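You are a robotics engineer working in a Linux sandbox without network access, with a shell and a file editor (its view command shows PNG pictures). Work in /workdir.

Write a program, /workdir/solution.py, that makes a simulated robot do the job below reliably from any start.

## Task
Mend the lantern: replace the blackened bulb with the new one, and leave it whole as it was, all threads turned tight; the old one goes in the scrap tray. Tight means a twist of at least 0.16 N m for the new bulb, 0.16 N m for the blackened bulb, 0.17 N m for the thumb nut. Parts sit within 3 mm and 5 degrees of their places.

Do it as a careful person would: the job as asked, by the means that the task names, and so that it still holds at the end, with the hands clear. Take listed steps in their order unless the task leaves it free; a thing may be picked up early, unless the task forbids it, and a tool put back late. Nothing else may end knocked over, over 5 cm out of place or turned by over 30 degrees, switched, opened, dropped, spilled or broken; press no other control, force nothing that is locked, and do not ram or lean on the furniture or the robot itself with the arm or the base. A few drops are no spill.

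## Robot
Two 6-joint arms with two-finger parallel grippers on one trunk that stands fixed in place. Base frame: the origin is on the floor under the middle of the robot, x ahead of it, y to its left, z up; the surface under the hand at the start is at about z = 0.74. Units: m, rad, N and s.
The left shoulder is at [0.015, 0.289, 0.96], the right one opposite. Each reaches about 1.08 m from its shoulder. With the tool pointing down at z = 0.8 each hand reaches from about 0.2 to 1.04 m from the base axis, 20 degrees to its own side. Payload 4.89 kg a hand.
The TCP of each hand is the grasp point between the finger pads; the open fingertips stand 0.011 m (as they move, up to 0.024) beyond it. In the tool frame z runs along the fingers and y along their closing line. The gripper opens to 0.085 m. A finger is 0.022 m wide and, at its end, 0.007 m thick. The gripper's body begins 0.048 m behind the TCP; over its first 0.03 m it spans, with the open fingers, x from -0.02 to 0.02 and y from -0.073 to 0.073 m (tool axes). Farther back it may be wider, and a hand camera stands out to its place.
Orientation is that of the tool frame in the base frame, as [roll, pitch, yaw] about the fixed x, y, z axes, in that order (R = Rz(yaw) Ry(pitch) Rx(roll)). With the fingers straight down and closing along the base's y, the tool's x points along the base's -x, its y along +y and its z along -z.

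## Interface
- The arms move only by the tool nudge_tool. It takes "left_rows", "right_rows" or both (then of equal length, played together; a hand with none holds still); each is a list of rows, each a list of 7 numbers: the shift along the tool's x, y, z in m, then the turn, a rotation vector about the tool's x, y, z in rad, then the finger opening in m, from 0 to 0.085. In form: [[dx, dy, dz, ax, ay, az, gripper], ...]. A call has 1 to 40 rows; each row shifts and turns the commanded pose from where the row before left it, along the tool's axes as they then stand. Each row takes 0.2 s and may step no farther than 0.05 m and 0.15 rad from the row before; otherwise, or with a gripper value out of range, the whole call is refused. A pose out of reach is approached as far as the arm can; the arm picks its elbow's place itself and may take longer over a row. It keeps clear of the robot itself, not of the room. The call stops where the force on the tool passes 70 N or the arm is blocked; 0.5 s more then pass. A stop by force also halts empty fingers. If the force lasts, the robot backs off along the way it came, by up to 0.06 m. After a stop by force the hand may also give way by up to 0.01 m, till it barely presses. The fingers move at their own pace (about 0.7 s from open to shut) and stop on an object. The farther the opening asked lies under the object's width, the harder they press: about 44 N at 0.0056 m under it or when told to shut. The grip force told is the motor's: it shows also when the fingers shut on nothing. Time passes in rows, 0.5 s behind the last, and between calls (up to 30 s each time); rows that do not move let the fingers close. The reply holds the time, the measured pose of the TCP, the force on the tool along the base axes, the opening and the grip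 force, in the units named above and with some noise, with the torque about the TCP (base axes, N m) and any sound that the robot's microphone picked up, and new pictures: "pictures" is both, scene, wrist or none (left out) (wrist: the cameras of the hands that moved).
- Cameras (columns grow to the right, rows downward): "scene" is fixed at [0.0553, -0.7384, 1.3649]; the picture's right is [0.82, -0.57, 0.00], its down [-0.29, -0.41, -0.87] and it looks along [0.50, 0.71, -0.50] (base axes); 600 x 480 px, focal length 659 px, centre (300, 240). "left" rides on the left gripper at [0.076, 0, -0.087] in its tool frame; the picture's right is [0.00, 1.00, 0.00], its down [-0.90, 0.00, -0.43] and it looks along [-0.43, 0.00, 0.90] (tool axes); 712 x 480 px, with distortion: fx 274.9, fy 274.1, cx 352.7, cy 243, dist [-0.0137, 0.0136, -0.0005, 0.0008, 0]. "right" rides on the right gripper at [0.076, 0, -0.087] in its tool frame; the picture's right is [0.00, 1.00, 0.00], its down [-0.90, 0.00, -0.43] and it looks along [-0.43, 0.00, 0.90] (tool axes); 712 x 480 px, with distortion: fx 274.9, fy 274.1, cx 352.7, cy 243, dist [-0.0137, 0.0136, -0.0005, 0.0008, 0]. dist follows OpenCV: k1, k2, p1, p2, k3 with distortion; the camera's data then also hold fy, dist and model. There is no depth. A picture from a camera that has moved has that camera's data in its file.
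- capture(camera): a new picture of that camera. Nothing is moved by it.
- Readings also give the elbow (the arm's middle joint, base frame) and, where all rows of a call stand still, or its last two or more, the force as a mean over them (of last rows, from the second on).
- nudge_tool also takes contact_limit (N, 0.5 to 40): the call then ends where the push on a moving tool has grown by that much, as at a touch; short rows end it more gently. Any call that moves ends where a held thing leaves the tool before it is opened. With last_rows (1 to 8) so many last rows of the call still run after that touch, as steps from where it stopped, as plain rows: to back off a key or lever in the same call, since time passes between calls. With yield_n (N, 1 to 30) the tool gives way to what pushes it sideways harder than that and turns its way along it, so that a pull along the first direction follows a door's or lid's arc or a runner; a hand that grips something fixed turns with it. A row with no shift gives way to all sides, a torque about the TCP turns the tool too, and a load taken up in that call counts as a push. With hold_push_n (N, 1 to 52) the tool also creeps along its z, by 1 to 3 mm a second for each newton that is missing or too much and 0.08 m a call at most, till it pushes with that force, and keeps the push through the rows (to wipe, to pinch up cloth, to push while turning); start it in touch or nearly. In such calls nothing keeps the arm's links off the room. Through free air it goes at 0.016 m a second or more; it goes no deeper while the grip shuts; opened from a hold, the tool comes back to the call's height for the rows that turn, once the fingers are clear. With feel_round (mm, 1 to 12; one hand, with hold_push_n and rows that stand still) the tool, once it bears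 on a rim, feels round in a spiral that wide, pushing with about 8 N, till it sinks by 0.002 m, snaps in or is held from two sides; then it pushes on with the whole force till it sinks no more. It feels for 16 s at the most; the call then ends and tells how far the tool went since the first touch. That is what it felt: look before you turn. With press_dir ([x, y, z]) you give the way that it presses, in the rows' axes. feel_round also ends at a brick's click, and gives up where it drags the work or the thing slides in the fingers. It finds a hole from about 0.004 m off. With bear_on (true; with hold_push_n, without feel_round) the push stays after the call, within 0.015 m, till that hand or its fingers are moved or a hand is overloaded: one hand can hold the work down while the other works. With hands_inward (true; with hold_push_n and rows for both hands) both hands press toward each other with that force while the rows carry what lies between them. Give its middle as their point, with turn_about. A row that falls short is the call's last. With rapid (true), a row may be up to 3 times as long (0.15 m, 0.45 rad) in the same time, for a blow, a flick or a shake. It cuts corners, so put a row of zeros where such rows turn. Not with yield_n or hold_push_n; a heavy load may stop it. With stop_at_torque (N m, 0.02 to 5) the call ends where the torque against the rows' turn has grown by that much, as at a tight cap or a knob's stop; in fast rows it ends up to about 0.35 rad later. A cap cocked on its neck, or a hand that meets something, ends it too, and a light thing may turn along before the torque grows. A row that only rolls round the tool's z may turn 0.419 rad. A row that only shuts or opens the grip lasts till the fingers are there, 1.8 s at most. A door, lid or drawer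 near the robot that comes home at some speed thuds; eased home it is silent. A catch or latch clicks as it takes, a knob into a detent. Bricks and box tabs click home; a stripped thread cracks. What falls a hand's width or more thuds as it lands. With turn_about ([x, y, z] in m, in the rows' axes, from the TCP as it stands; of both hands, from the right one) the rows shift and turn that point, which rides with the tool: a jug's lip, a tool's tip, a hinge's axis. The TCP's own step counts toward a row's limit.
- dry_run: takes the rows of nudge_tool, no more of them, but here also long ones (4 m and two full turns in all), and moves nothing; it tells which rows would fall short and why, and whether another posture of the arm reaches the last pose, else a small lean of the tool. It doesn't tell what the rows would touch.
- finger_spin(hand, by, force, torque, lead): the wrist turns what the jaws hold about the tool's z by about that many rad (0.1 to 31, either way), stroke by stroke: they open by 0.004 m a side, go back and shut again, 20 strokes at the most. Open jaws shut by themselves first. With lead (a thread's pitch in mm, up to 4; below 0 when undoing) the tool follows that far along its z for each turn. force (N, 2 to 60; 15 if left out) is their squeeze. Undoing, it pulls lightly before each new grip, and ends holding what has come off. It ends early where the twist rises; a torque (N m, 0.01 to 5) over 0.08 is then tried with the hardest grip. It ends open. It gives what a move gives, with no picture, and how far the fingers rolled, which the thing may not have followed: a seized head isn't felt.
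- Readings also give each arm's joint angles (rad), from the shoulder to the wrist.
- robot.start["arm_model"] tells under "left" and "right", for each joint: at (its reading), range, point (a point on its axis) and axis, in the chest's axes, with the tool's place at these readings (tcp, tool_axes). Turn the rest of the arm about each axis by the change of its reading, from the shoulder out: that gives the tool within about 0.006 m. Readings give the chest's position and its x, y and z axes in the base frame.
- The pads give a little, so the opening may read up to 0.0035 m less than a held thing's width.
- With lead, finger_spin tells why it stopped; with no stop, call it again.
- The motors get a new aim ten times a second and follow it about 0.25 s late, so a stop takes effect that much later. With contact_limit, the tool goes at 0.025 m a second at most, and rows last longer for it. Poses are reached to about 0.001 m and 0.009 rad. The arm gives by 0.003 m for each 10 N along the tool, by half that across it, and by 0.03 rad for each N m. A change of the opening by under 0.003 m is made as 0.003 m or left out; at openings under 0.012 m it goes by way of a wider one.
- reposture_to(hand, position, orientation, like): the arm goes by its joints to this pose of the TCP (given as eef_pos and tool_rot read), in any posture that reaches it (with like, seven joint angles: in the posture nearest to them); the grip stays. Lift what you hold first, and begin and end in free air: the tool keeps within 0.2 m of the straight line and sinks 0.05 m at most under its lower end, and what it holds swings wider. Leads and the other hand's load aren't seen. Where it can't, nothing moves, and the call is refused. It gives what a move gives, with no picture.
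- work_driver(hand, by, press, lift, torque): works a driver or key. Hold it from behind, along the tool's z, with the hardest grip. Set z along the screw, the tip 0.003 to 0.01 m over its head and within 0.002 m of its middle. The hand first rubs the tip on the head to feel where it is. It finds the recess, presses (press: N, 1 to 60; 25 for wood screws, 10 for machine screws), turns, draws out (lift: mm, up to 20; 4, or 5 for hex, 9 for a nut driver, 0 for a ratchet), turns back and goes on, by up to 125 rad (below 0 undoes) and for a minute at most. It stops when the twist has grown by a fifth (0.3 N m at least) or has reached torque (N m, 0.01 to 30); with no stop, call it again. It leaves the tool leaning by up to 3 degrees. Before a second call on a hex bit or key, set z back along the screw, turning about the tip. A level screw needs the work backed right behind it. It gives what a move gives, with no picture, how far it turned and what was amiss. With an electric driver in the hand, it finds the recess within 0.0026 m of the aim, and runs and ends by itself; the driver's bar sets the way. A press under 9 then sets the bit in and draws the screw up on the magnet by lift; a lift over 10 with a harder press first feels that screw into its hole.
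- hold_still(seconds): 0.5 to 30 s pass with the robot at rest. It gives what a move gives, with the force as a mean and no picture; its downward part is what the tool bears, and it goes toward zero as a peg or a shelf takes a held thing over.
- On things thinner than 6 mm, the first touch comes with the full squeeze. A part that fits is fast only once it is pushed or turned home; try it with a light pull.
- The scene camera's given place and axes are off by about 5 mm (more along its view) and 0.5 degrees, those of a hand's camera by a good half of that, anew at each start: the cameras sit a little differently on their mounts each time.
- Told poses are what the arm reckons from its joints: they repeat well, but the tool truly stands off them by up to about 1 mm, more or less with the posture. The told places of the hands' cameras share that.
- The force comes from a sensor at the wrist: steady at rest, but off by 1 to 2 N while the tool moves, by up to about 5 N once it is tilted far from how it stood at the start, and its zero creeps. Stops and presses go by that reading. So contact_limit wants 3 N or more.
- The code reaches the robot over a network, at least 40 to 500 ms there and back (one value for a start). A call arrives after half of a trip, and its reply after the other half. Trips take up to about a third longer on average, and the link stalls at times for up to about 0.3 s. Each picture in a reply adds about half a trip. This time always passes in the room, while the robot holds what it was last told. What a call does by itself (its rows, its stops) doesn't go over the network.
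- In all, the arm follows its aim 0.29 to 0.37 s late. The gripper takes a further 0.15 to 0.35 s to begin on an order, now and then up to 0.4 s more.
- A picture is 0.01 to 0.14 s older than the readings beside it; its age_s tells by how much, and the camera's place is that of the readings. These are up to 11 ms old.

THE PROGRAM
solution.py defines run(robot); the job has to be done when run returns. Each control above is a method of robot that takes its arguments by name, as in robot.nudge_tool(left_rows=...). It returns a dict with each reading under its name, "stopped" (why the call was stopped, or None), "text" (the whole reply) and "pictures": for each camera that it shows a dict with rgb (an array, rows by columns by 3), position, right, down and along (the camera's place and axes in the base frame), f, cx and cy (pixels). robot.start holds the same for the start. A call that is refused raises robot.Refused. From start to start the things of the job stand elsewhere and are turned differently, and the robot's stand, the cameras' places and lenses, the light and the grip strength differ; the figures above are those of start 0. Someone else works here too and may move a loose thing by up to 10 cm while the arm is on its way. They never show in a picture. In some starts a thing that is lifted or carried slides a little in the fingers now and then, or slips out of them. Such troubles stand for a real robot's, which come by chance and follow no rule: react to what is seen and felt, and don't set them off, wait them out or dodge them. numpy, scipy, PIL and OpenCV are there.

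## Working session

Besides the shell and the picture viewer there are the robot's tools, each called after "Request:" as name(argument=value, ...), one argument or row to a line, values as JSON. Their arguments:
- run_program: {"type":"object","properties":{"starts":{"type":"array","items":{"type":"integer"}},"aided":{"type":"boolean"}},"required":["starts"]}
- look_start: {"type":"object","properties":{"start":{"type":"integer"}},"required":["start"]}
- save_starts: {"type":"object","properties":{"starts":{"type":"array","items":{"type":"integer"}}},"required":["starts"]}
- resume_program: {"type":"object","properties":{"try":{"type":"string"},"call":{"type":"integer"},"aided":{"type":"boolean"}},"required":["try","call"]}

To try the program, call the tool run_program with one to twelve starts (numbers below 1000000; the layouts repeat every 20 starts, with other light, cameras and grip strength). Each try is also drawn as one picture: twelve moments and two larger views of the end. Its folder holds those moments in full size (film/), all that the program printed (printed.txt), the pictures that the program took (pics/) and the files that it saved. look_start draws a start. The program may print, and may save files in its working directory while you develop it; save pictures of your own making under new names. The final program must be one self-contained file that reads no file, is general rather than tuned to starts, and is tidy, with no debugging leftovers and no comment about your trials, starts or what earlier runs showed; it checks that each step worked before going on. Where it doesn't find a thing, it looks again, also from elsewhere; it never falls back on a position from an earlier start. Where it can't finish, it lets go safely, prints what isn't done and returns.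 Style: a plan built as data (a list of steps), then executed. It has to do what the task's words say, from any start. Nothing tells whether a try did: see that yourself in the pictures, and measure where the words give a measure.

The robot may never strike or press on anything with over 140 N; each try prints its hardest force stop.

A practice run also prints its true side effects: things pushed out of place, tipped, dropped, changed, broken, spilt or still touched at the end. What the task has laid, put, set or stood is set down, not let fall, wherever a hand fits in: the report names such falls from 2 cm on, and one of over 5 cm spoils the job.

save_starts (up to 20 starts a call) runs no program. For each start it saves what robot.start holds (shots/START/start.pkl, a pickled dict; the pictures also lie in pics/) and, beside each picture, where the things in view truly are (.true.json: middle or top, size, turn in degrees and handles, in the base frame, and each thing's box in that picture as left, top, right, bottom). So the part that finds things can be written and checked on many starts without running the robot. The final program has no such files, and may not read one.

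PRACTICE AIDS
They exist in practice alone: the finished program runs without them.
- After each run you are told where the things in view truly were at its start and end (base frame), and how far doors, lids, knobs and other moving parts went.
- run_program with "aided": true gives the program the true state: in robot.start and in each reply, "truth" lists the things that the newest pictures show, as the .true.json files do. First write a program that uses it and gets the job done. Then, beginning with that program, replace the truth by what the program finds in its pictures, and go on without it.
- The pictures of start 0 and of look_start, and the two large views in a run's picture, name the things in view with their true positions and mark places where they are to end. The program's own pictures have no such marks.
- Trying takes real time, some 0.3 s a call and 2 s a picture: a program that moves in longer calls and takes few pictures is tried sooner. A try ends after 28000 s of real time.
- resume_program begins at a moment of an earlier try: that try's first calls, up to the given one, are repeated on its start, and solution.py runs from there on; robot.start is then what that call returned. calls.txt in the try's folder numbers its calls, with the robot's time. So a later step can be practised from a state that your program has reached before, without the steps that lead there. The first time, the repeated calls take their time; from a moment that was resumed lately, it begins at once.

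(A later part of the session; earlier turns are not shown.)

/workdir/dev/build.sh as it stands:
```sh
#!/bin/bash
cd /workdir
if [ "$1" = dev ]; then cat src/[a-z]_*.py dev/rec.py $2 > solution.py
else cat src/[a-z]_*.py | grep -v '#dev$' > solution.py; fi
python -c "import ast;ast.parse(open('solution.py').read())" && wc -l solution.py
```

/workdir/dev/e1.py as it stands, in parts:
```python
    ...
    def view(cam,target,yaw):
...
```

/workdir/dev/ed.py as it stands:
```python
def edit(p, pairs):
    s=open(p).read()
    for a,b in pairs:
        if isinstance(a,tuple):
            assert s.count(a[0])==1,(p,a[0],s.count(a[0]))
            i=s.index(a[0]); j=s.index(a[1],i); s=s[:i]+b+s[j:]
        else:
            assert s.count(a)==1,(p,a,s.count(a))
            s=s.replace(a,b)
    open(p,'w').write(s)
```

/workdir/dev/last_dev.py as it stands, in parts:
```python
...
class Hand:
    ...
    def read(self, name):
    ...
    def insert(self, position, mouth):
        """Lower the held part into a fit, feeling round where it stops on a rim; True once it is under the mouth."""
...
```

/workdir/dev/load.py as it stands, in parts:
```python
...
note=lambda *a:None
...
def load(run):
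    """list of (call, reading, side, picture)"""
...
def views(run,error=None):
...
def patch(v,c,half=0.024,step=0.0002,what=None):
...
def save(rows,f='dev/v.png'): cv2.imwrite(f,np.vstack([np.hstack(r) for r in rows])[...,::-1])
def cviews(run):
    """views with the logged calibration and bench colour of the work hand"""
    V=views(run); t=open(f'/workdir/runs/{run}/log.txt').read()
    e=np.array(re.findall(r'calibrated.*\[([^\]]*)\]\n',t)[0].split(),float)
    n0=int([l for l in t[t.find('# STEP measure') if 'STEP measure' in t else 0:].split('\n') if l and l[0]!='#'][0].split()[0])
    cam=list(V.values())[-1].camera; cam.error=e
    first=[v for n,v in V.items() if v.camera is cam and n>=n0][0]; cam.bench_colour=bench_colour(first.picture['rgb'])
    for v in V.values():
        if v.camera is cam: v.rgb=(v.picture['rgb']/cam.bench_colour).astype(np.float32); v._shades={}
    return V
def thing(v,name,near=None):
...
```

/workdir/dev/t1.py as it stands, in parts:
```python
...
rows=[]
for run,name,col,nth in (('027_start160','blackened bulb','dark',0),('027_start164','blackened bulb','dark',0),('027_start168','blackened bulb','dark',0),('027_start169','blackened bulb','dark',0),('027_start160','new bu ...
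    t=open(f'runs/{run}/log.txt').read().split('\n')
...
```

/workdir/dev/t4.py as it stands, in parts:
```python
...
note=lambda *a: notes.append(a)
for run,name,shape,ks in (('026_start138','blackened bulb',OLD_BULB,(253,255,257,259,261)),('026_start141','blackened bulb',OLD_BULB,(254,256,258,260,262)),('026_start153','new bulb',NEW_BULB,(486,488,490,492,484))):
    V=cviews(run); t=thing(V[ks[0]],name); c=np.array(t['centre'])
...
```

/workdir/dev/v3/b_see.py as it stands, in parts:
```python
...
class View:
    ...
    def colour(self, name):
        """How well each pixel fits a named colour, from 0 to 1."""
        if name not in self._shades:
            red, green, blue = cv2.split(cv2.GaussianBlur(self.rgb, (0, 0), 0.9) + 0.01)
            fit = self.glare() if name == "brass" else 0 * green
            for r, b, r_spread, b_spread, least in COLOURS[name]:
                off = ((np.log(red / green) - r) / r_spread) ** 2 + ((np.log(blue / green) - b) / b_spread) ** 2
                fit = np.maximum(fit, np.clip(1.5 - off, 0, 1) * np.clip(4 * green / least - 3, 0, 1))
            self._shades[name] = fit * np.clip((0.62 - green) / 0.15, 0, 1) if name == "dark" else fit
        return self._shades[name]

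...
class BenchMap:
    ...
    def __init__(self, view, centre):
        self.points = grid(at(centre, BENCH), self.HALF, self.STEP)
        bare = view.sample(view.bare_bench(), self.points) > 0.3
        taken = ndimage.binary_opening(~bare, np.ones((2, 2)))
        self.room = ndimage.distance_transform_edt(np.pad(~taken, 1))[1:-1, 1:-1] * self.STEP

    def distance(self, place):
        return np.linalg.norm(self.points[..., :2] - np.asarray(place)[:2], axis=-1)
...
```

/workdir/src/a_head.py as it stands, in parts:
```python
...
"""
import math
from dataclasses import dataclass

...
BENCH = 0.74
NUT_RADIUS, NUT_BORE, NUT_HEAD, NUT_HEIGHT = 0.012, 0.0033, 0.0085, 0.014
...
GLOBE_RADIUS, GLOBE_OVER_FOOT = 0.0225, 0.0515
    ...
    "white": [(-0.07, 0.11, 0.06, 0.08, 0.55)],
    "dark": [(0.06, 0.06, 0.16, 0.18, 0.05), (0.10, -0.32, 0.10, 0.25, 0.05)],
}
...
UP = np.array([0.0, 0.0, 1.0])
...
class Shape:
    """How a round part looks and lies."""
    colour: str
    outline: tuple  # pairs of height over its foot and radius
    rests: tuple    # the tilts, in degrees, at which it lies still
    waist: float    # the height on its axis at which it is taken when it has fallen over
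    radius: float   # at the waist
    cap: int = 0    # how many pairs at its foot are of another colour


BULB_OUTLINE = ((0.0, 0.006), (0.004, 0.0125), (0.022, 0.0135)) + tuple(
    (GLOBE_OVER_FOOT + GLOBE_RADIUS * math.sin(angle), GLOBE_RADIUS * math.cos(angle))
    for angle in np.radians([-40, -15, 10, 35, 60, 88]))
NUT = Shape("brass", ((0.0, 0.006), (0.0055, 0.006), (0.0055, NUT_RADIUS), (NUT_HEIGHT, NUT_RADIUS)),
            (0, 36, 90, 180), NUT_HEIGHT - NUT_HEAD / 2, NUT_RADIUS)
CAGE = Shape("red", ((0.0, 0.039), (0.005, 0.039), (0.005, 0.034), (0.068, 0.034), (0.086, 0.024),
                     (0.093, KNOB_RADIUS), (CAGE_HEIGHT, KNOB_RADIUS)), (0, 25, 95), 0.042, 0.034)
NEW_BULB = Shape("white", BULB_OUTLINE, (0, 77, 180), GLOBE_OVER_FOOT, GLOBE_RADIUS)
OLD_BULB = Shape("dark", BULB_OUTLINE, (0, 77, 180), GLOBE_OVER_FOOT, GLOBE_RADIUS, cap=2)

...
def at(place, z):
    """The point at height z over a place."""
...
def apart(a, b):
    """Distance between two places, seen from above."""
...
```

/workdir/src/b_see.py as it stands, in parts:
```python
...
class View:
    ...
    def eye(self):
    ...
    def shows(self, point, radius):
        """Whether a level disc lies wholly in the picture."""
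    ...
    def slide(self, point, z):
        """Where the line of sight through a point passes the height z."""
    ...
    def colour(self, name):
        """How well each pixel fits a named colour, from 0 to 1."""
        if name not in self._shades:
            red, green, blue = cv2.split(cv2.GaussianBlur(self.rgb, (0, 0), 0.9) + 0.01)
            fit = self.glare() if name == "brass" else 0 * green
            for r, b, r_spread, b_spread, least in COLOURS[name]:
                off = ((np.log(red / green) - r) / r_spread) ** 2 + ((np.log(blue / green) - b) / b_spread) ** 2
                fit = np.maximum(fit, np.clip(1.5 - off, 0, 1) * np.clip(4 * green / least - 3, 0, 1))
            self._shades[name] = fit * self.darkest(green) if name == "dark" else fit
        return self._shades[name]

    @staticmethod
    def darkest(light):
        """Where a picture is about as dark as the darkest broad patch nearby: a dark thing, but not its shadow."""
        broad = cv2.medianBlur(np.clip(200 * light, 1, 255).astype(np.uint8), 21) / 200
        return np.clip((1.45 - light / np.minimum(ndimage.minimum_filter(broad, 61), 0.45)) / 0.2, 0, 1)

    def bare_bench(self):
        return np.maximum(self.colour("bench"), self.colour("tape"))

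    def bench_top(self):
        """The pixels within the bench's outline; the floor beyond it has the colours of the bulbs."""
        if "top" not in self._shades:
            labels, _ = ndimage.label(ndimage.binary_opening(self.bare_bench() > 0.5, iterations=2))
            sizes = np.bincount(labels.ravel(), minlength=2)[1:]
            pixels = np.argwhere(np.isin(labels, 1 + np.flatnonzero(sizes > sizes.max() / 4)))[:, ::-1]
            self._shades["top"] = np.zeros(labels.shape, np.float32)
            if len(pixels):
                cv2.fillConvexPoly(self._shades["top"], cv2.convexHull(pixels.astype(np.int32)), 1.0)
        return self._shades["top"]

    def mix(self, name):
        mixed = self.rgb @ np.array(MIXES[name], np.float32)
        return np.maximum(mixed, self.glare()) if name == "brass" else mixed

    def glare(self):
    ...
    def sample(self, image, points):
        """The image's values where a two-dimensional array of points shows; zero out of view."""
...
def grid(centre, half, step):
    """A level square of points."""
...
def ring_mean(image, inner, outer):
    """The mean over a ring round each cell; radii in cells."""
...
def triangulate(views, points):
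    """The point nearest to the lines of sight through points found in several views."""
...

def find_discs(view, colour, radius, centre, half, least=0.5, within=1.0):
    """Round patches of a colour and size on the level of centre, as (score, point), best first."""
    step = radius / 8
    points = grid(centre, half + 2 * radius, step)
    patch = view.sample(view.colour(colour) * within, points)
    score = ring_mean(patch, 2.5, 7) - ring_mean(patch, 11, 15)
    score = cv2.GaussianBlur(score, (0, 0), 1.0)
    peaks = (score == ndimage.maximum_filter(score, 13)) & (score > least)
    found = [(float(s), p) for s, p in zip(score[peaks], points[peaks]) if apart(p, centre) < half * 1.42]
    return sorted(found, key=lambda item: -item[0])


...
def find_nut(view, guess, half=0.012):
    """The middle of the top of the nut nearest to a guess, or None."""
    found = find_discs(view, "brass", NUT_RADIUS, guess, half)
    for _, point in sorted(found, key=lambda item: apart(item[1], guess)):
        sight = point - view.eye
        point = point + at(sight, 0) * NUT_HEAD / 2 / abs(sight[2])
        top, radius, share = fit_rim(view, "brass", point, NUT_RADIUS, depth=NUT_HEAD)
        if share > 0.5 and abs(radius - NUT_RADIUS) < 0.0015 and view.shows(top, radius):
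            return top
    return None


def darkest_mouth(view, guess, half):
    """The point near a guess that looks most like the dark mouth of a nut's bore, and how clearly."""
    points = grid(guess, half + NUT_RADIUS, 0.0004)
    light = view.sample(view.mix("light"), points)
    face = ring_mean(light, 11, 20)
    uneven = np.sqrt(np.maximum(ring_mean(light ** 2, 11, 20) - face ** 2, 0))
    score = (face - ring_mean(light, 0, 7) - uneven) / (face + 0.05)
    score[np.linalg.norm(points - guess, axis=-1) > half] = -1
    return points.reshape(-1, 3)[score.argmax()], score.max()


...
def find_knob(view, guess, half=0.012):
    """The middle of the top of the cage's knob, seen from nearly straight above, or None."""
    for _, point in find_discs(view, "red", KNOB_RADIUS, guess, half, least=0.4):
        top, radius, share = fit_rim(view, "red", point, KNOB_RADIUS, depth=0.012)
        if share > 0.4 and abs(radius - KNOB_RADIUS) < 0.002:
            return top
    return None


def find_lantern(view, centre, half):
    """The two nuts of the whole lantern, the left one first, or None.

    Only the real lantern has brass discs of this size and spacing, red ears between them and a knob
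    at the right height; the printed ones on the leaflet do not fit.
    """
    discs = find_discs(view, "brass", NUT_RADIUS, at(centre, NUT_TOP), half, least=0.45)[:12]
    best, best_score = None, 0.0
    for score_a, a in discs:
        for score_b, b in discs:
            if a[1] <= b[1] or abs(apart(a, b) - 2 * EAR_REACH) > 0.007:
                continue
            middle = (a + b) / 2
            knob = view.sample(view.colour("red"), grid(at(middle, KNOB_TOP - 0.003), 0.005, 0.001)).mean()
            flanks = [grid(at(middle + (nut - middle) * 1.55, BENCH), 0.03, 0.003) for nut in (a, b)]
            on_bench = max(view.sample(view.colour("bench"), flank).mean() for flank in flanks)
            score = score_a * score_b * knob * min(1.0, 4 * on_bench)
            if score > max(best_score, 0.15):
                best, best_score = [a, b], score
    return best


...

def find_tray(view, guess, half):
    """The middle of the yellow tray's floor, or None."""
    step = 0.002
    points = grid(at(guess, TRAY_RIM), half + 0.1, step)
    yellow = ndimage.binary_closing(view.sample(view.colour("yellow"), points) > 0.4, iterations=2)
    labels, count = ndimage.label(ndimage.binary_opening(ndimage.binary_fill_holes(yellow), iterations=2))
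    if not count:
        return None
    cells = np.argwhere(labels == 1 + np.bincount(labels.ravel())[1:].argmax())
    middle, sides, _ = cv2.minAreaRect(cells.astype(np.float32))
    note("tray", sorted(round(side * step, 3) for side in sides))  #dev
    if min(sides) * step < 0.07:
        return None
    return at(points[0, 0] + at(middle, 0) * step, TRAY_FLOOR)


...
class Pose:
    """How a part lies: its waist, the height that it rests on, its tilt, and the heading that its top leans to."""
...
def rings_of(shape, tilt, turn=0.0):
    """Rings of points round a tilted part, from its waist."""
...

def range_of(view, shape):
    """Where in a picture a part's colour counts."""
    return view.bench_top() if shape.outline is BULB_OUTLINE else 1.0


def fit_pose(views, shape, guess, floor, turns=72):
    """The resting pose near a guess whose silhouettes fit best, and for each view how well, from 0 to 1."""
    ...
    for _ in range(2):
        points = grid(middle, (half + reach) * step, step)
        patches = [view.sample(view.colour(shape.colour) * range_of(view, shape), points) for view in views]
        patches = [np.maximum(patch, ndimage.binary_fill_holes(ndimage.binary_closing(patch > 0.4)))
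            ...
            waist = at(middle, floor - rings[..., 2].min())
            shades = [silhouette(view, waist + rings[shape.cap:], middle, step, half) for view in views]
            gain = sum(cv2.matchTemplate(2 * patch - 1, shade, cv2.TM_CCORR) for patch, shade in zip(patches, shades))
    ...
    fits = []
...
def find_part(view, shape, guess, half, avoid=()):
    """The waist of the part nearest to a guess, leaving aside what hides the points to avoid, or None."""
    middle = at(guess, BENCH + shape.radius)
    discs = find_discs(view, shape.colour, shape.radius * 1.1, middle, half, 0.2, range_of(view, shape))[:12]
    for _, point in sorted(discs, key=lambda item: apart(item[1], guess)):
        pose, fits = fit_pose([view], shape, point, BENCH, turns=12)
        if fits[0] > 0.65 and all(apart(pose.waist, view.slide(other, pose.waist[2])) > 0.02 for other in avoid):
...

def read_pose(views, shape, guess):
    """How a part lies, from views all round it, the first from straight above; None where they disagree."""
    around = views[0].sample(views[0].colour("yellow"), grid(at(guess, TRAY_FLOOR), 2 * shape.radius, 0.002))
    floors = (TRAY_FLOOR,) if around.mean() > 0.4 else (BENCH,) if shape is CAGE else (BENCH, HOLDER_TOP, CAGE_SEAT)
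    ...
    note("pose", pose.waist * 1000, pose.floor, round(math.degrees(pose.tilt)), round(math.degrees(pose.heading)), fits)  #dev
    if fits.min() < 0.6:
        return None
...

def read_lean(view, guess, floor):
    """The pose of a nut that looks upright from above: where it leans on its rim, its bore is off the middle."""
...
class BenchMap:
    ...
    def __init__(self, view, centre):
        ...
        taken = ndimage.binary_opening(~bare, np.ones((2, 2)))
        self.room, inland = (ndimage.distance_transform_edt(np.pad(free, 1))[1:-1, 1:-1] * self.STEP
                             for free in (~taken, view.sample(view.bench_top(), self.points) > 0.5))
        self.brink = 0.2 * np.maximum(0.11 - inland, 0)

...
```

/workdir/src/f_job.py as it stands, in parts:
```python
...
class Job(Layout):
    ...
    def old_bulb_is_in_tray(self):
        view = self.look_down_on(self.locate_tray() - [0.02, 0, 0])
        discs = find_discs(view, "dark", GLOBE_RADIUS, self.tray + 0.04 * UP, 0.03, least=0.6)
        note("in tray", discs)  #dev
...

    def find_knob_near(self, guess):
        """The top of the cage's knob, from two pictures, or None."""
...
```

View /workdir/dev/v.png

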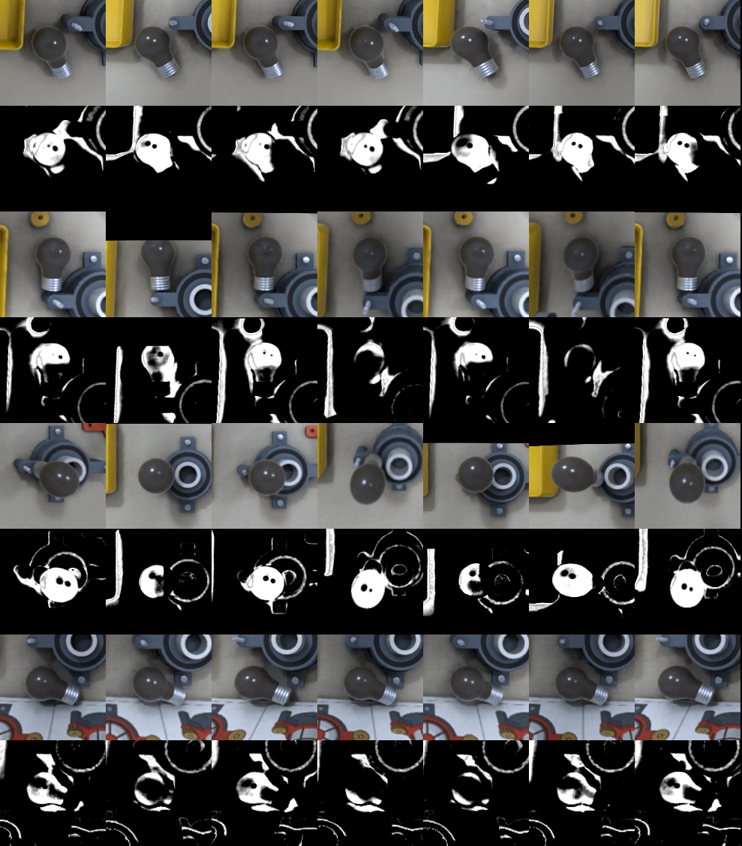

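```bash
cd /workdir && python - <<'E'
import sys; sys.path.insert(0,'dev')
from ed import edit
edit('src/a_head.py',[(''', (0.10, -0.32, 0.10, 0.25, 0.05)],''','''],'''),
('''    cap: int = 0    # how many pairs at its foot are of another colour
''',''),(''', cap=2)''',''')''')])
edit('src/b_see.py',[('''fit * self.darkest(green) if name == "dark" else fit''','''fit * np.clip((0.62 - green) / 0.15, 0, 1) if name == "dark" else fit'''),
(('''    @staticmethod
    def darkest''','''    def bare_bench'''),''),
('''rings[shape.cap:]''','''rings'''),
(('''    def bench_top(self):''','''    def mix(self'''),'''    def bench_top(self):
        """The pixels within the bench's outline."""
        labels, _ = ndimage.label(ndimage.binary_opening(self.bare_bench() > 0.5, iterations=2))
        sizes = np.bincount(labels.ravel(), minlength=2)[1:]
        pixels = np.argwhere(np.isin(labels, 1 + np.flatnonzero(sizes > sizes.max() / 4)))[:, ::-1]
        top = np.zeros(labels.shape, np.float32)
        return cv2.fillConvexPoly(top, cv2.convexHull(pixels.astype(np.int32)), 1.0) if len(pixels) else top

    def shade_of(self, shape):
        """How well each pixel fits a part; white counts only over the bench, since the floor is pale too."""
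        if shape not in self._shades:
            self._shades[shape] = self.colour(shape.colour) * (self.bench_top() if shape is NEW_BULB else 1)
        return self._shades[shape]

'''),
(('''def range_of(view''','''def fit_pose('''),''),
('''view.colour(shape.colour) * range_of(view, shape), points)''','''view.shade_of(shape), points)'''),
('''def find_discs(view, colour, radius, centre, half, least=0.5, within=1.0):
    """Round patches of a colour and size''','''def find_discs(view, shape, radius, centre, half, least):
    """Round patches of a part's colour and a given size'''),
('''view.colour(colour) * within, points)''','''view.shade_of(shape), points)'''),
('''find_discs(view, "brass", NUT_RADIUS, guess, half)''','''find_discs(view, NUT, NUT_RADIUS, guess, half, least=0.5)'''),
('''find_discs(view, "red", KNOB''','''find_discs(view, CAGE, KNOB'''),
('''find_discs(view, "brass", NUT_RADIUS, at(''','''find_discs(view, NUT, NUT_RADIUS, at('''),
(('''    discs = find_discs(view, shape.colour''','''    for _, point in sorted(discs, key=lambda item: apart(item[1], guess)):
        pose'''),'''    if shape is OLD_BULB:
        return find_dark_globe(view, middle, half)
    discs = find_discs(view, shape, shape.radius * 1.1, middle, half, least=0.2)[:12]
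'''),
('''    around = views[0].sample(''','''    if shape is OLD_BULB:
        return read_dark_bulb(views, guess)
    around = views[0].sample('''),
('''def find_tray(view''','''def find_dark_globe(view, guess, half):
    """Where the blackened globe shows on the level of a guess, or None; its sharp outline tells it from shadows."""
    step = 0.001
    points = grid(guess, half + 2 * GLOBE_RADIUS, step)
    slope = np.array(np.gradient(cv2.GaussianBlur(np.log(view.sample(view.rgb[..., 1], points) + 0.03), (0, 0), 1)))
    slope /= np.hypot(*slope) + 0.015
    cells, outline = np.mgrid[-32:33, -32:33], 0.0
    for radius in GLOBE_RADIUS / step * np.array([0.93, 1.0, 1.07, 1.14, 1.21]):
        ring = abs(np.hypot(*cells) - radius) < 1
        outward = (cells * ring / radius / ring.sum()).astype(np.float32)
        outline = np.maximum(outline, sum(cv2.filter2D(part, -1, way) for part, way in zip(slope, outward)))
    dark = ring_mean(view.sample(view.colour("dark"), points), 0, 0.7 * GLOBE_RADIUS / step)
    score = outline * (dark > 0.6) * (abs(points - guess).max(-1) < half)
    note("dark globe", float(score.max()))  #dev
    return points.reshape(-1, 3)[score.argmax()] if score.max() > 0.4 else None


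def find_tray(view'''),
('''def read_lean(view''','''def read_dark_bulb(views, guess):
    """The blackened bulb's pose: its globe's height tells whether it lies, and its bright cap which way."""
    sightings = [(view, find_dark_globe(view, guess, 0.05)) for view in views]
    sightings = [(view, point) for view, point in sightings if point is not None]
    if len(sightings) < 3:
        return None
    globe = triangulate(*zip(*sightings))
    note("dark bulb", globe * 1000, [round(1000 * apart(view.slide(point, globe[2]), globe)) for view, point in sightings])  #dev
    if globe[2] < BENCH + 0.01 or any(apart(view.slide(point, globe[2]), globe) > 0.005 for view, point in sightings):
        return None
    if globe[2] > BENCH + 0.04:
        return Pose(globe, globe[2] - GLOBE_OVER_FOOT, 0.0, 0.0)
    tilt, turns = math.radians(OLD_BULB.rests[1]), np.linspace(-math.pi, math.pi, 72, endpoint=False)
    rings = np.array([globe + rings_of(OLD_BULB, tilt, turn).mean(1) for turn in turns])
    caps, necks = (np.linspace(rings[:, first], rings[:, first + 1], 9, axis=1) for first in (1, 2))
    fit = sum(view.sample(view.colour("white"), caps) + view.sample(view.colour("dark"), necks) for view in views)
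    turn = turns[ndimage.gaussian_filter1d(fit.mean(1), 3, mode="wrap").argmax()]
    return Pose(globe, globe[2] - GLOBE_RADIUS, tilt, turn)


def read_lean(view''')])
edit('src/f_job.py',[('find_discs(view, "brass", NUT_RADIUS','find_discs(view, NUT, NUT_RADIUS'),
(('''        discs = find_discs(view, "dark"''','''    def find_knob_near'''),'''        return find_dark_globe(view, self.tray + 0.04 * UP, 0.035) is not None

''')])
E
cat > dev/t7.py <<'E'
exec(open('/workdir/dev/load.py').read())
import os
from multiprocessing import Pool
def one(run):
    global note
    N=[]; note=lambda *a:N.append(a)
    run=os.path.basename(run); V=cviews(run); cam=list(V.values())[-1].camera; pos=[];neg=[];err=[0]; poses=[]
    ks=[k for k,v in V.items() if v.camera is cam and v.eye[2]>1.0]
    last=None; seen=0
    for k in ks:
        v=V[k]; T=[t for t in v.r['truth'] if t['name']=='blackened bulb' and 'centre' in t]
        if T: last=T[0]
        if last is None or (abs(last['centre'][2]-.807)<.002 and last['tilt']<2 and not seen and '168' not in run) or k<200: continue
        seen=1
        if last['centre'][2]>0.83: continue
        c=np.array(last['centre']); g=at(v.eye+[0.035,0,0],BENCH+GLOBE_RADIUS); d=abs(v.slide(c,g[2])-g).max()
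        w=find_dark_globe(v,g,0.13); s=N[-1][1]
        if apart(v.eye,c)<0.1 and v.shows(c,0.04): pos.append(s); err.append(0 if w is None else apart(v.slide(w,c[2]),c))
        elif d>0.17: neg.append((round(s,2),k))
    return f"{run[-3:]} pos {len(pos)} min {np.sort(pos)[:3]} err {max(err)*1000:.0f} neg {len(neg)} {sorted(neg)[-2:]}"
with Pool(6) as p: print('\n'.join(p.map(one,sorted(glob.glob('runs/027_*'))+sorted(glob.glob('runs/026_*'))+sorted(glob.glob('runs/015_*')))))
E
python dev/t7.py
```

```text
Still running in the background as job /tmp/bash_jobs.1000/aac6deaa6bf0 (pid 8308).
```

```bash
nproc; free -g; ps aux --sort=-%cpu | head -8 | cut -c1-150
```

```text
2
               total        used        free      shared  buff/cache   available
Mem:               3           3           0           0           0           0
Swap:              0           0           0
USER       PID %CPU %MEM    VSZ   RSS TTY      STAT START   TIME COMMAND
```

```bash
cd /workdir && kill -- -$(cat /tmp/bash_jobs.1000/aac6deaa6bf0/pid); sleep 2; sed -i 's/^with Pool.*/for r in sorted(glob.glob("runs\/027_*"))+sorted(glob.glob("runs\/026_*")): print(one(r),flush=True)/; s/; s=N\[-1\]\[1\]/; s=N[-1][1]; v._shades={}/' dev/t7.py && time timeout 500 python dev/t7.py
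```

```text
160 pos 23 min [0.68 0.68 0.68] err 16 neg 87 [(0.51, 584), (0.52, 394)]
161 pos 10 min [0.61 0.69 0.69] err 16 neg 33 [(0.5, 273), (0.51, 447)]
162 pos 6 min [0.72 0.73 0.75] err 17 neg 14 [(0.33, 336), (0.34, 305)]
163 pos 4 min [0.69 0.72 0.78] err 14 neg 42 [(0.28, 312), (0.46, 318)]
164 pos 18 min [0.65 0.66 0.67] err 16 neg 35 [(0.5, 689), (0.5, 759)]
165 pos 9 min [0.7 0.7 0.7] err 16 neg 25 [(0.46, 628), (0.5, 448)]
166 pos 6 min [0.53 0.67 0.91] err 4 neg 46 [(0.5, 739), (0.52, 281)]
167 pos 6 min [0.48 0.68 0.91] err 5 neg 23 [(0.49, 266), (0.49, 298)]
168 pos 31 min [0.71 0.71 0.71] err 15 neg 39 [(0.51, 245), (0.51, 365)]
169 pos 20 min [0.54 0.55 0.56] err 15 neg 69 [(0.57, 305), (0.59, 245)]
134 pos 4 min [0.92 0.92 0.92] err 2 neg 28 [(0.47, 398), (0.48, 423)]
135 pos 4 min [0.92 0.92 0.92] err 3 neg 26 [(0.49, 322), (0.49, 665)]
136 pos 9 min [0.89 0.91 0.92] err 7 neg 23 [(0.5, 405), (0.51, 298)]
137 pos 7 min [0.91 0.91 0.91] err 2 neg 16 [(0.46, 443), (0.48, 518)]
138 pos 35 min [0.53 0.54 0.55] err 19 neg 29 [(0.52, 269), (0.52, 387)]
139 pos 13 min [0.9  0.91 0.91] err 4 neg 73 [(0.54, 446), (0.56, 418)]
140 pos 5 min [0.87 0.93 0.93] err 6 neg 25 [(0.5, 528), (0.52, 276)]
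141 pos 35 min [0.65 0.65 0.66] err 15 neg 28 [(0.44, 456), (0.45, 380)]
142 pos 5 min [0.88 0.92 0.92] err 5 neg 47 [(0.49, 419), (0.49, 443)]
147 pos 4 min [0.9 0.9 0.9] err 2 neg 23 [(0.53, 341), (0.53, 608)]
150 pos 4 min [0.91 0.91 0.91] err 2 neg 55 [(0.46, 387), (0.48, 314)]
153 pos 12 min [0.89 0.9  0.9 ] err 7 neg 84 [(0.52, 652), (0.53, 526)]
real	4m18.352s
user	4m1.105s
sys	0m16.035s
```

```bash
cd /workdir && cat > dev/t8.py <<'E'
exec(open('/workdir/dev/load.py').read())
N=[]; note=lambda *a:N.append(a)
tiles=[]
for run,k in (('027_start160',394),('027_start164',689),('027_start169',245),('026_start139',418),('026_start147',341),('026_start153',526)):
    V=cviews(run); v=V[k]; g=at(v.eye+[0.035,0,0],BENCH+GLOBE_RADIUS); w=find_dark_globe(v,g,0.13); tiles.append(patch(v,w,0.05,0.0007))
save([tiles])
for run in ('027_start161','027_start162','027_start163','027_start165','027_start166','027_start167','027_start168','026_start138','026_start141','026_start136','026_start153'):
    V=cviews(run); t=open(f'runs/{run}/log.txt').read().split('\n')
    i0=[i for i,l in enumerate(t) if 'TROUBLE put the blackened' in l][0]
    i=[i for i,l in enumerate(t) if i>i0 and l.startswith('# pose')][0]; n=int([l for l in t[:i] if l[0]!='#'][-1].split()[0])
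    vs=[V[k] for k in V if k<=n][-4:]; th=thing(vs[0],'blackened bulb')
    w=find_dark_globe(vs[0],at(vs[0].eye,BENCH+GLOBE_RADIUS),0.13); p=read_dark_bulb(vs,w)
    print(run[-3:],th['centre'],th['tilt'],'|',None if p is None else ((p.waist*1000).round(),round(p.floor,3),round(math.degrees(p.tilt)),round(math.degrees(p.heading)),round(math.degrees(math.atan2(*(p.waist-th['centre'])[1::-1])))),N[-1][-1],[round(a[1],2) for a in N[-5:] if a[0]=='dark globe'])
E
python dev/t8.py
```

```text
161 [0.646, -0.017, 0.764] 77 | (array([654., -28., 769.]), np.float64(0.747), 77, -50, -53) [1, 3, 4, 1] [0.69, 0.61, 0.73, 0.66]
162 [0.765, -0.046, 0.76] 77 | (array([752., -48., 760.]), np.float64(0.737), 77, -175, -171) [2, 4, 1, 2] [0.76, 0.75, 0.85, 0.84]
163 [0.721, -0.233, 0.76] 77 | (array([ 710., -228.,  760.]), np.float64(0.738), 77, 155, 157) [1, 2, 2, 3] [0.79, 0.8, 0.86, 0.74]
165 [0.573, 0.347, 0.76] 77 | (array([582., 356., 765.]), np.float64(0.742), 77, 50, 45) [5, 2, 1, 3] [0.7, 0.76, 0.68, 0.63]Traceback (most recent call last):
  File "/workdir/dev/t8.py", line 12, in <module>
    w=find_dark_globe(vs[0],at(vs[0].eye,BENCH+GLOBE_RADIUS),0.13); p=read_dark_bulb(vs,w)
                                                                      ~~~~~~~~~~~~~~^^^^^^
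  File "<string>", line 544, in read_dark_bulb
  File "<string>", line 421, in find_dark_globe
  File "<string>", line 211, in grid
TypeError: unsupported operand type(s) for +: 'float' and 'NoneType'
```

View /workdir/dev/v.png

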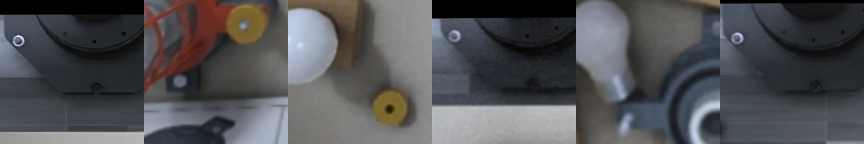

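```bash
cd /workdir && cat > dev/t9.py <<'E'
exec(open('/workdir/dev/load.py').read())
N=[]; note=lambda *a:N.append(a)
rows=[]
for run in ('027_start166','027_start167','026_start138'):
    V=cviews(run); t=open(f'runs/{run}/log.txt').read().split('\n')
    i0=[i for i,l in enumerate(t) if 'TROUBLE put the blackened' in l][0]
    i=[i for i,l in enumerate(t) if i>i0 and l.startswith('# pose')][0]; n=int([l for l in t[:i] if l[0]!='#'][-1].split()[0])
    vs=[V[k] for k in V if k<=n][-4:]; th=thing(vs[0],'blackened bulb'); c=at(th['centre'],BENCH+GLOBE_RADIUS)
    for v in vs: find_dark_globe(v,c,0.05)
    print(run,th['centre'],th['tilt'],[round(a[1],2) for a in N[-4:]],vs[0].eye)
    rows.append([patch(v,c,0.06,0.001) for v in vs]+[patch(v,c,0.06,0.001,v.colour('dark')) for v in vs])
save(rows)
E
python dev/t9.py
```

```text
027_start166 [0.578, -0.13, 0.781] 0 [0.65, 0.0, 0.45, 0.69] [0.47 0.1  1.05]
027_start167 [0.6, -0.062, 0.781] 0 [0.59, 0.59, 0.46, 0.88] [0.46 0.1  1.05]
026_start138 [0.503, -0.178, 0.764] 77 [0.59, 0.54, 0.8, 0.55] [ 0.49 -0.18  1.05]
```

View /workdir/dev/v.png

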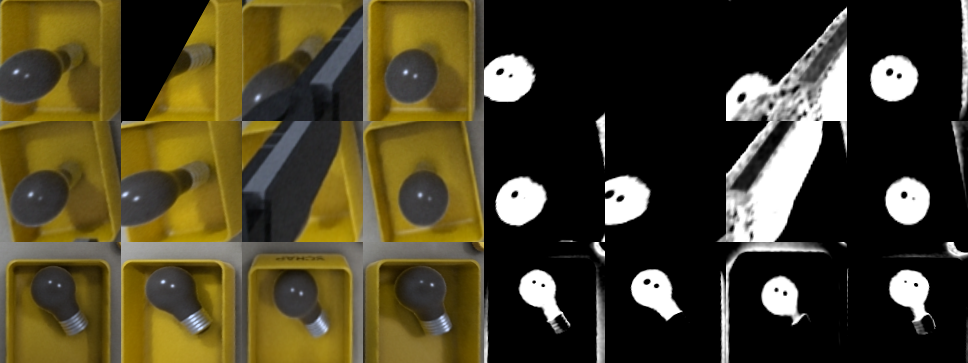

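```bash
cd /workdir && python - <<'E'
import sys; sys.path.insert(0,'dev')
from ed import edit
edit('src/b_see.py',[
(('''    def bench_top(self):''','''    def mix(self'''),'''    def past_edge(self):
        """One in the pixels that lie past the bench's front edge, in a picture taken at yaw zero."""
        rows = np.maximum.accumulate(self.bare_bench().mean(1) > 0.15)
        return np.outer(rows, np.ones(self.rgb.shape[1])).astype(np.float32)

    def shade_of(self, shape):
        """How well each pixel fits a part; the floor in front of the bench has the bulbs' colours too."""
        return self.colour(shape.colour) * (self.past_edge() if shape.outline is BULB_OUTLINE else 1)

'''),
('''        self.room, inland = (ndimage.distance_transform_edt(np.pad(free, 1))[1:-1, 1:-1] * self.STEP
                             for free in (~taken, view.sample(view.bench_top(), self.points) > 0.5))
''','''        self.room = ndimage.distance_transform_edt(np.pad(~taken, 1))[1:-1, 1:-1] * self.STEP
        inland = np.cumsum(view.sample(view.past_edge(), self.points), axis=0) * self.STEP
'''),
('''def find_dark_globe(view, guess, half):''','''def find_dark_globe(view, guess, half, avoid=()):'''),
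('''view.sample(view.rgb[..., 1], points) + 0.03), (0, 0), 1)))
''','''light + 0.03), (0, 0), 1)))
'''),
('''    slope = np.array(np.gradient(''','''    light = view.sample(view.mix("light"), points)
    slope = np.array(np.gradient('''),
('''np.mgrid[-32:33, -32:33], 0.0''','''np.mgrid[-31:32, -31:32], 0.0'''),
('''np.array([0.93, 1.0, 1.07, 1.14, 1.21])''','''np.arange(0.93, 1.3, 0.07)'''),
('''view.sample(view.colour("dark"), points), 0, 0.7''','''view.sample(view.shade_of(OLD_BULB), points), 0, 0.7'''),
('''    note("dark globe"''','''    for other in avoid:
        score *= np.linalg.norm(points - view.slide(other, guess[2]), axis=-1) > 0.02
    note("dark globe"'''),
('''if score.max() > 0.4 else None''','''if score.max() > 0.45 else None'''),
('''find_dark_globe(view, middle, half)''','''find_dark_globe(view, middle, half, avoid)'''),
(('''    if len(sightings) < 3:
        return None
    globe''','''    if globe[2] > BENCH + 0.04'''),'''    for chosen in (sightings, *itertools.combinations(sightings, 3)) if len(sightings) > 2 else ():
        globe = triangulate(*zip(*chosen))
        misses = [apart(view.slide(point, globe[2]), globe) for view, point in chosen]
        note("dark bulb", globe * 1000, np.round(misses, 3))  #dev
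        if globe[2] > BENCH + 0.01 and max(misses) < 0.007:
            break
    else:
        return None
'''),
])
edit('src/a_head.py',[('import math\n','import itertools\nimport math\n')])
E
cat > dev/t8.py <<'E'
exec(open('/workdir/dev/load.py').read())
N=[]; note=lambda *a:N.append(a)
for run in ('027_start161','027_start162','027_start163','027_start165','027_start168','026_start138','026_start141','026_start136','026_start153'):
    V=cviews(run); t=open(f'runs/{run}/log.txt').read().split('\n')
    i0=[i for i,l in enumerate(t) if 'TROUBLE put the blackened' in l][0]
    i=[i for i,l in enumerate(t) if i>i0 and l.startswith('# pose')][0]; n=int([l for l in t[:i] if l[0]!='#'][-1].split()[0])
    vs=[V[k] for k in V if k<=n][-4:]; th=thing(vs[0],'blackened bulb')
    w=find_part(vs[0],OLD_BULB,vs[0].eye,0.13); p=read_pose(vs,OLD_BULB,w)
    print(run[-3:],th['centre'],th['tilt'],'|',None if p is None else ((p.waist*1000).round(),round(float(p.floor),3),round(math.degrees(p.tilt)),round(math.degrees(p.heading)),round(math.degrees(math.atan2(*(p.waist-th['centre'])[1::-1])))),N[-1][-1],[round(a[1],2) for a in N[-5:] if a[0]=='dark globe'])
for run,after in (('027_start160',372),('026_start153',484)):
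    V=cviews(run); vs=[V[k] for k in V if k>after]; vs=vs[3:7] if '160' in run else [V[k] for k in (488,490,492,484)]
    th=thing(vs[0],'new bulb'); w=find_part(vs[0],NEW_BULB,vs[0].eye,0.13); print(th['centre'],read_pose(vs,NEW_BULB,w),N[-2])
E
python dev/t8.py; python dev/t6.py | sed -e 's/, /,/g' -e 's/ old.*//' -e 's/\] \[[-0-9. ]*\] c/] c/' | head -15
```

```text
161 [0.646, -0.017, 0.764] 77 | (array([654., -28., 769.]), 0.746, 77, -50, -53) [0. 0. 0. 0.] [0.71, 0.64, 0.74, 0.67]
162 [0.765, -0.046, 0.76] 77 | (array([752., -48., 760.]), 0.737, 77, -175, -171) [0. 0. 0. 0.] [0.75, 0.75, 0.85, 0.83]
163 [0.721, -0.233, 0.76] 77 | (array([ 710., -228.,  760.]), 0.738, 77, 155, 157) [0. 0. 0. 0.] [0.79, 0.79, 0.85, 0.74]
165 [0.573, 0.347, 0.76] 77 | (array([581., 357., 765.]), 0.742, 77, 55, 52) [0. 0. 0. 0.] [0.71, 0.76, 0.68, 0.63]
168 [0.665, 0.051, 0.807] 0 | (array([665.,  51., 823.]), 0.771, 0, 0, -71) [0. 0. 0. 0.] [0.85, 0.71, 0.74, 0.54]
138 [0.503, -0.178, 0.764] 77 | (array([ 491., -184.,  764.]), 0.742, 77, -150, -154) [0. 0. 0. 0.] [0.65, 0.58, 0.82, 0.6]
141 [0.68, -0.02, 0.764] 77 | (array([685.,  -8., 767.]), 0.745, 77, 70, 68) [0.   0.   0.01 0.  ] [0.71, 0.85, 0.72, 0.68]
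136 [0.553, -0.231, 0.781] 0 | (array([ 552., -231.,  798.]), 0.746, 0, 0, -171) [0. 0. 0. 0.] [0.93, 0.8, 0.86, 0.86]
153 [0.541, -0.13, 0.781] 0 | (array([ 541., -130.,  797.]), 0.746, 0, 0, -28) [0. 0. 0. 0.] [0.91, 0.81, 0.88, 0.84]
[0.412, -0.017, 0.797] Pose(waist=array([ 0.41, -0.02,  0.81]), floor=0.76, tilt=0.0, heading=np.float64(-3.141592653589793), free=np.False_) ('pose', array([411.05, -17.44, 811.5 ]), 0.76, 0, -180, array([0.92, 0.81, 0.88, 0.8 ], dtype=float32))
[0.36, 0.114, 0.76] Pose(waist=array([0.35, 0.1 , 0.76]), floor=0.74, tilt=1.3439035240356338, heading=np.float64(-2.181661564992912), free=np.False_) ('pose', array([348.45, 101.97, 762.86]), 0.74, 77, -125, array([0.86, 0.74, 0.8 , 0.82], dtype=float32))
134 N [-127,77] c [0,180] 0.0 [-96,148] [-112,-76] n [-132,196]Traceback (most recent call last):
  File "/workdir/dev/t6.py", line 17, in <module>
    if len(tiles)<6: tiles.append(np.hstack([patch(v,c,0.32,0.002),patch(v,c,0.32,0.002,v.bench_top())//2+patch(v,c,0.32,0.002,v.bare_bench())//2]))
                                                                                        ^^^^^^^^^^^
AttributeError: 'View' object has no attribute 'bench_top'
```

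```bash
cd /workdir && sed -i '/tiles.append/d; /^save(/d' dev/t6.py && python dev/t6.py | sed -e 's/, /,/g' -e 's/ old.*//' -e 's/\] \[[-0-9. ]*\] c/] c/' | head -21 && cat > dev/t10.py <<'E'
exec(open('/workdir/dev/load.py').read())
import os
N=[]; note=lambda *a:N.append(a)
for run in sorted(glob.glob('runs/027_*'))+sorted(glob.glob('runs/026_*'))+sorted(glob.glob('runs/020_*')):
    run=os.path.basename(run); V=cviews(run); t=open(f'runs/{run}/log.txt').read().split('\n'); out=[]
    i0=[i for i,l in enumerate(t) if 'STEP screw the new' in l]
    if not i0: continue
    P=[i for i,l in enumerate(t) if i>i0[0] and l.startswith('# pose')]
    if not P: continue
    n=int([l for l in t[:P[0]] if l[0]!='#'][-1].split()[0])
    vs=[V[k] for k in V if k<=n][-4:]; th=thing(vs[0],'new bulb')
    w=find_part(vs[0],NEW_BULB,vs[0].eye,0.13); p=read_pose(vs,NEW_BULB,w)
    print(run[-3:],p and (p.floor,p.tilt,round(apart(p.waist,th['centre'])*1000,1)),N[-2][-1].min().round(2),end=' | ',flush=True)
E
timeout 500 python dev/t10.py
```

```text
134 N [-127,77] c [0,180] 0.0 [-96,148] [-112,-76] n [-132,196]
135 N [-144,-62] c [-68,112] 0.0 [0,188] [-132,32] n [-140,-192]
136 N [-114,76] c [0,200] 0.0 [-84,144] [-112,-76] n [-144,140]
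137 N [-123,118] c [-140,-72] 0.0 [0,136] [-140,-196] n [-64,180]
138 N [-91,34] c [0,180] 0.0 [-76,112] [-132,-96] n [-136,96]
139 N [-175,26] c [-44,132] 0.0 [-120,68] [-108,-84] n [-144,124]
140 N [-172,49] c [-36,152] 0.0 [-108,84] [-112,-76] n [-136,136]
141 N [-104,139] c [-132,-44] 0.0 [0,136] [-140,-168] n [-124,220]
142 N [-95,133] c [-128,-56] 0.0 [0,136] [-128,-180] n [-128,204]
147 N [-97,6] c [-28,164] 0.0 [-100,92] [-84,-128] n [-152,60]
150 N [-118,92] c [-96,-92] 0.0 [0,136] [-68,-208] n [-128,172]
153 N [-177,9] c [-52,128] 0.0 [-124,56] [-112,-76] n [-152,108]
100 N [-170,55] c [-32,156] 0.0 [-108,84] [-112,-76] n [-132,140]
101 N [-104,139] c [-132,-44] 0.0 [0,136] [-140,-168] n [-128,220]
119 N [-174,24] c [-44,132] 0.0 [-124,72] [-112,-84] n [-144,128]
t60 N [-170,53] c [-32,156] 0.0 [-108,88] [-112,-76] n [-132,144]
t62 N [-95,132] c [-128,-56] 0.0 [0,136] [-128,-180] n [-128,204]
t63 N [-132,96] c [0,180] 0.0 [-100,168] [-112,-76] n [-128,220]
t66 N [-149,59] c [-4,144] -0.5 [-104,124] [-112,-76] n [-128,180]
t67 N [-95,6] c [-28,164] 0.0 [-100,92] [-80,-128] n [-152,60]
t72 N [-158,50] c [-12,144] -0.5 [-104,96] [-112,-84] n [-128,152]
160 (0.74, 0.0, 1.1) 0.73 | 161 (0.74, 0.0, 1.3) 0.68 | 162 (0.74, 0.0, 1.0) 0.73 | 163 (0.74, 0.0, 2.2) 0.79 | 164 (0.74, 0.0, 1.0) 0.75 | 165 (0.74, 0.0, 0.8) 0.75 | 166 (0.74, 0.0, 1.2) 0.73 | 167 (0.74, 0.0, 1.7) 0.73 | 168 (0.74, 0.0, 0.7) 0.73 | 169 (0.74, 0.0, 0.9) 0.71 | 134 (0.74, 0.0, 1.0) 0.71 | 135 (0.74, 0.0, 1.4) 0.79 | 136 (0.74, 0.0, 1.2) 0.7 | 137 (0.74, 0.0, 1.2) 0.69 | 140 (0.74, 0.0, 0.8) 0.75 | 142 (0.74, 0.0, 2.0) 0.72 | 147 (0.74, 0.0, 1.1) 0.71 | 150 (0.74, 0.0, 1.2) 0.8 | 153 (0.74, 0.0, 0.5) 0.75 | 100 (0.74, 0.0, 1.3) 0.72 | 101 (0.74, 0.0, 0.7) 0.68 | 119 (0.74, 0.0, 1.4) 0.73 | 
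```

```bash
cd /workdir && sed -i 's/if fits.min() < 0.6:/if fits.min() < 0.55:/' src/b_see.py && dev/build.sh && python dev/lint.py; dev/build.sh dev dev/x8.py
```

```text
1568 solution.py
unused ['run']
unused methods []
unknown attrs ['HALF', 'STEP']
long lines [1058]
1692 solution.py
```

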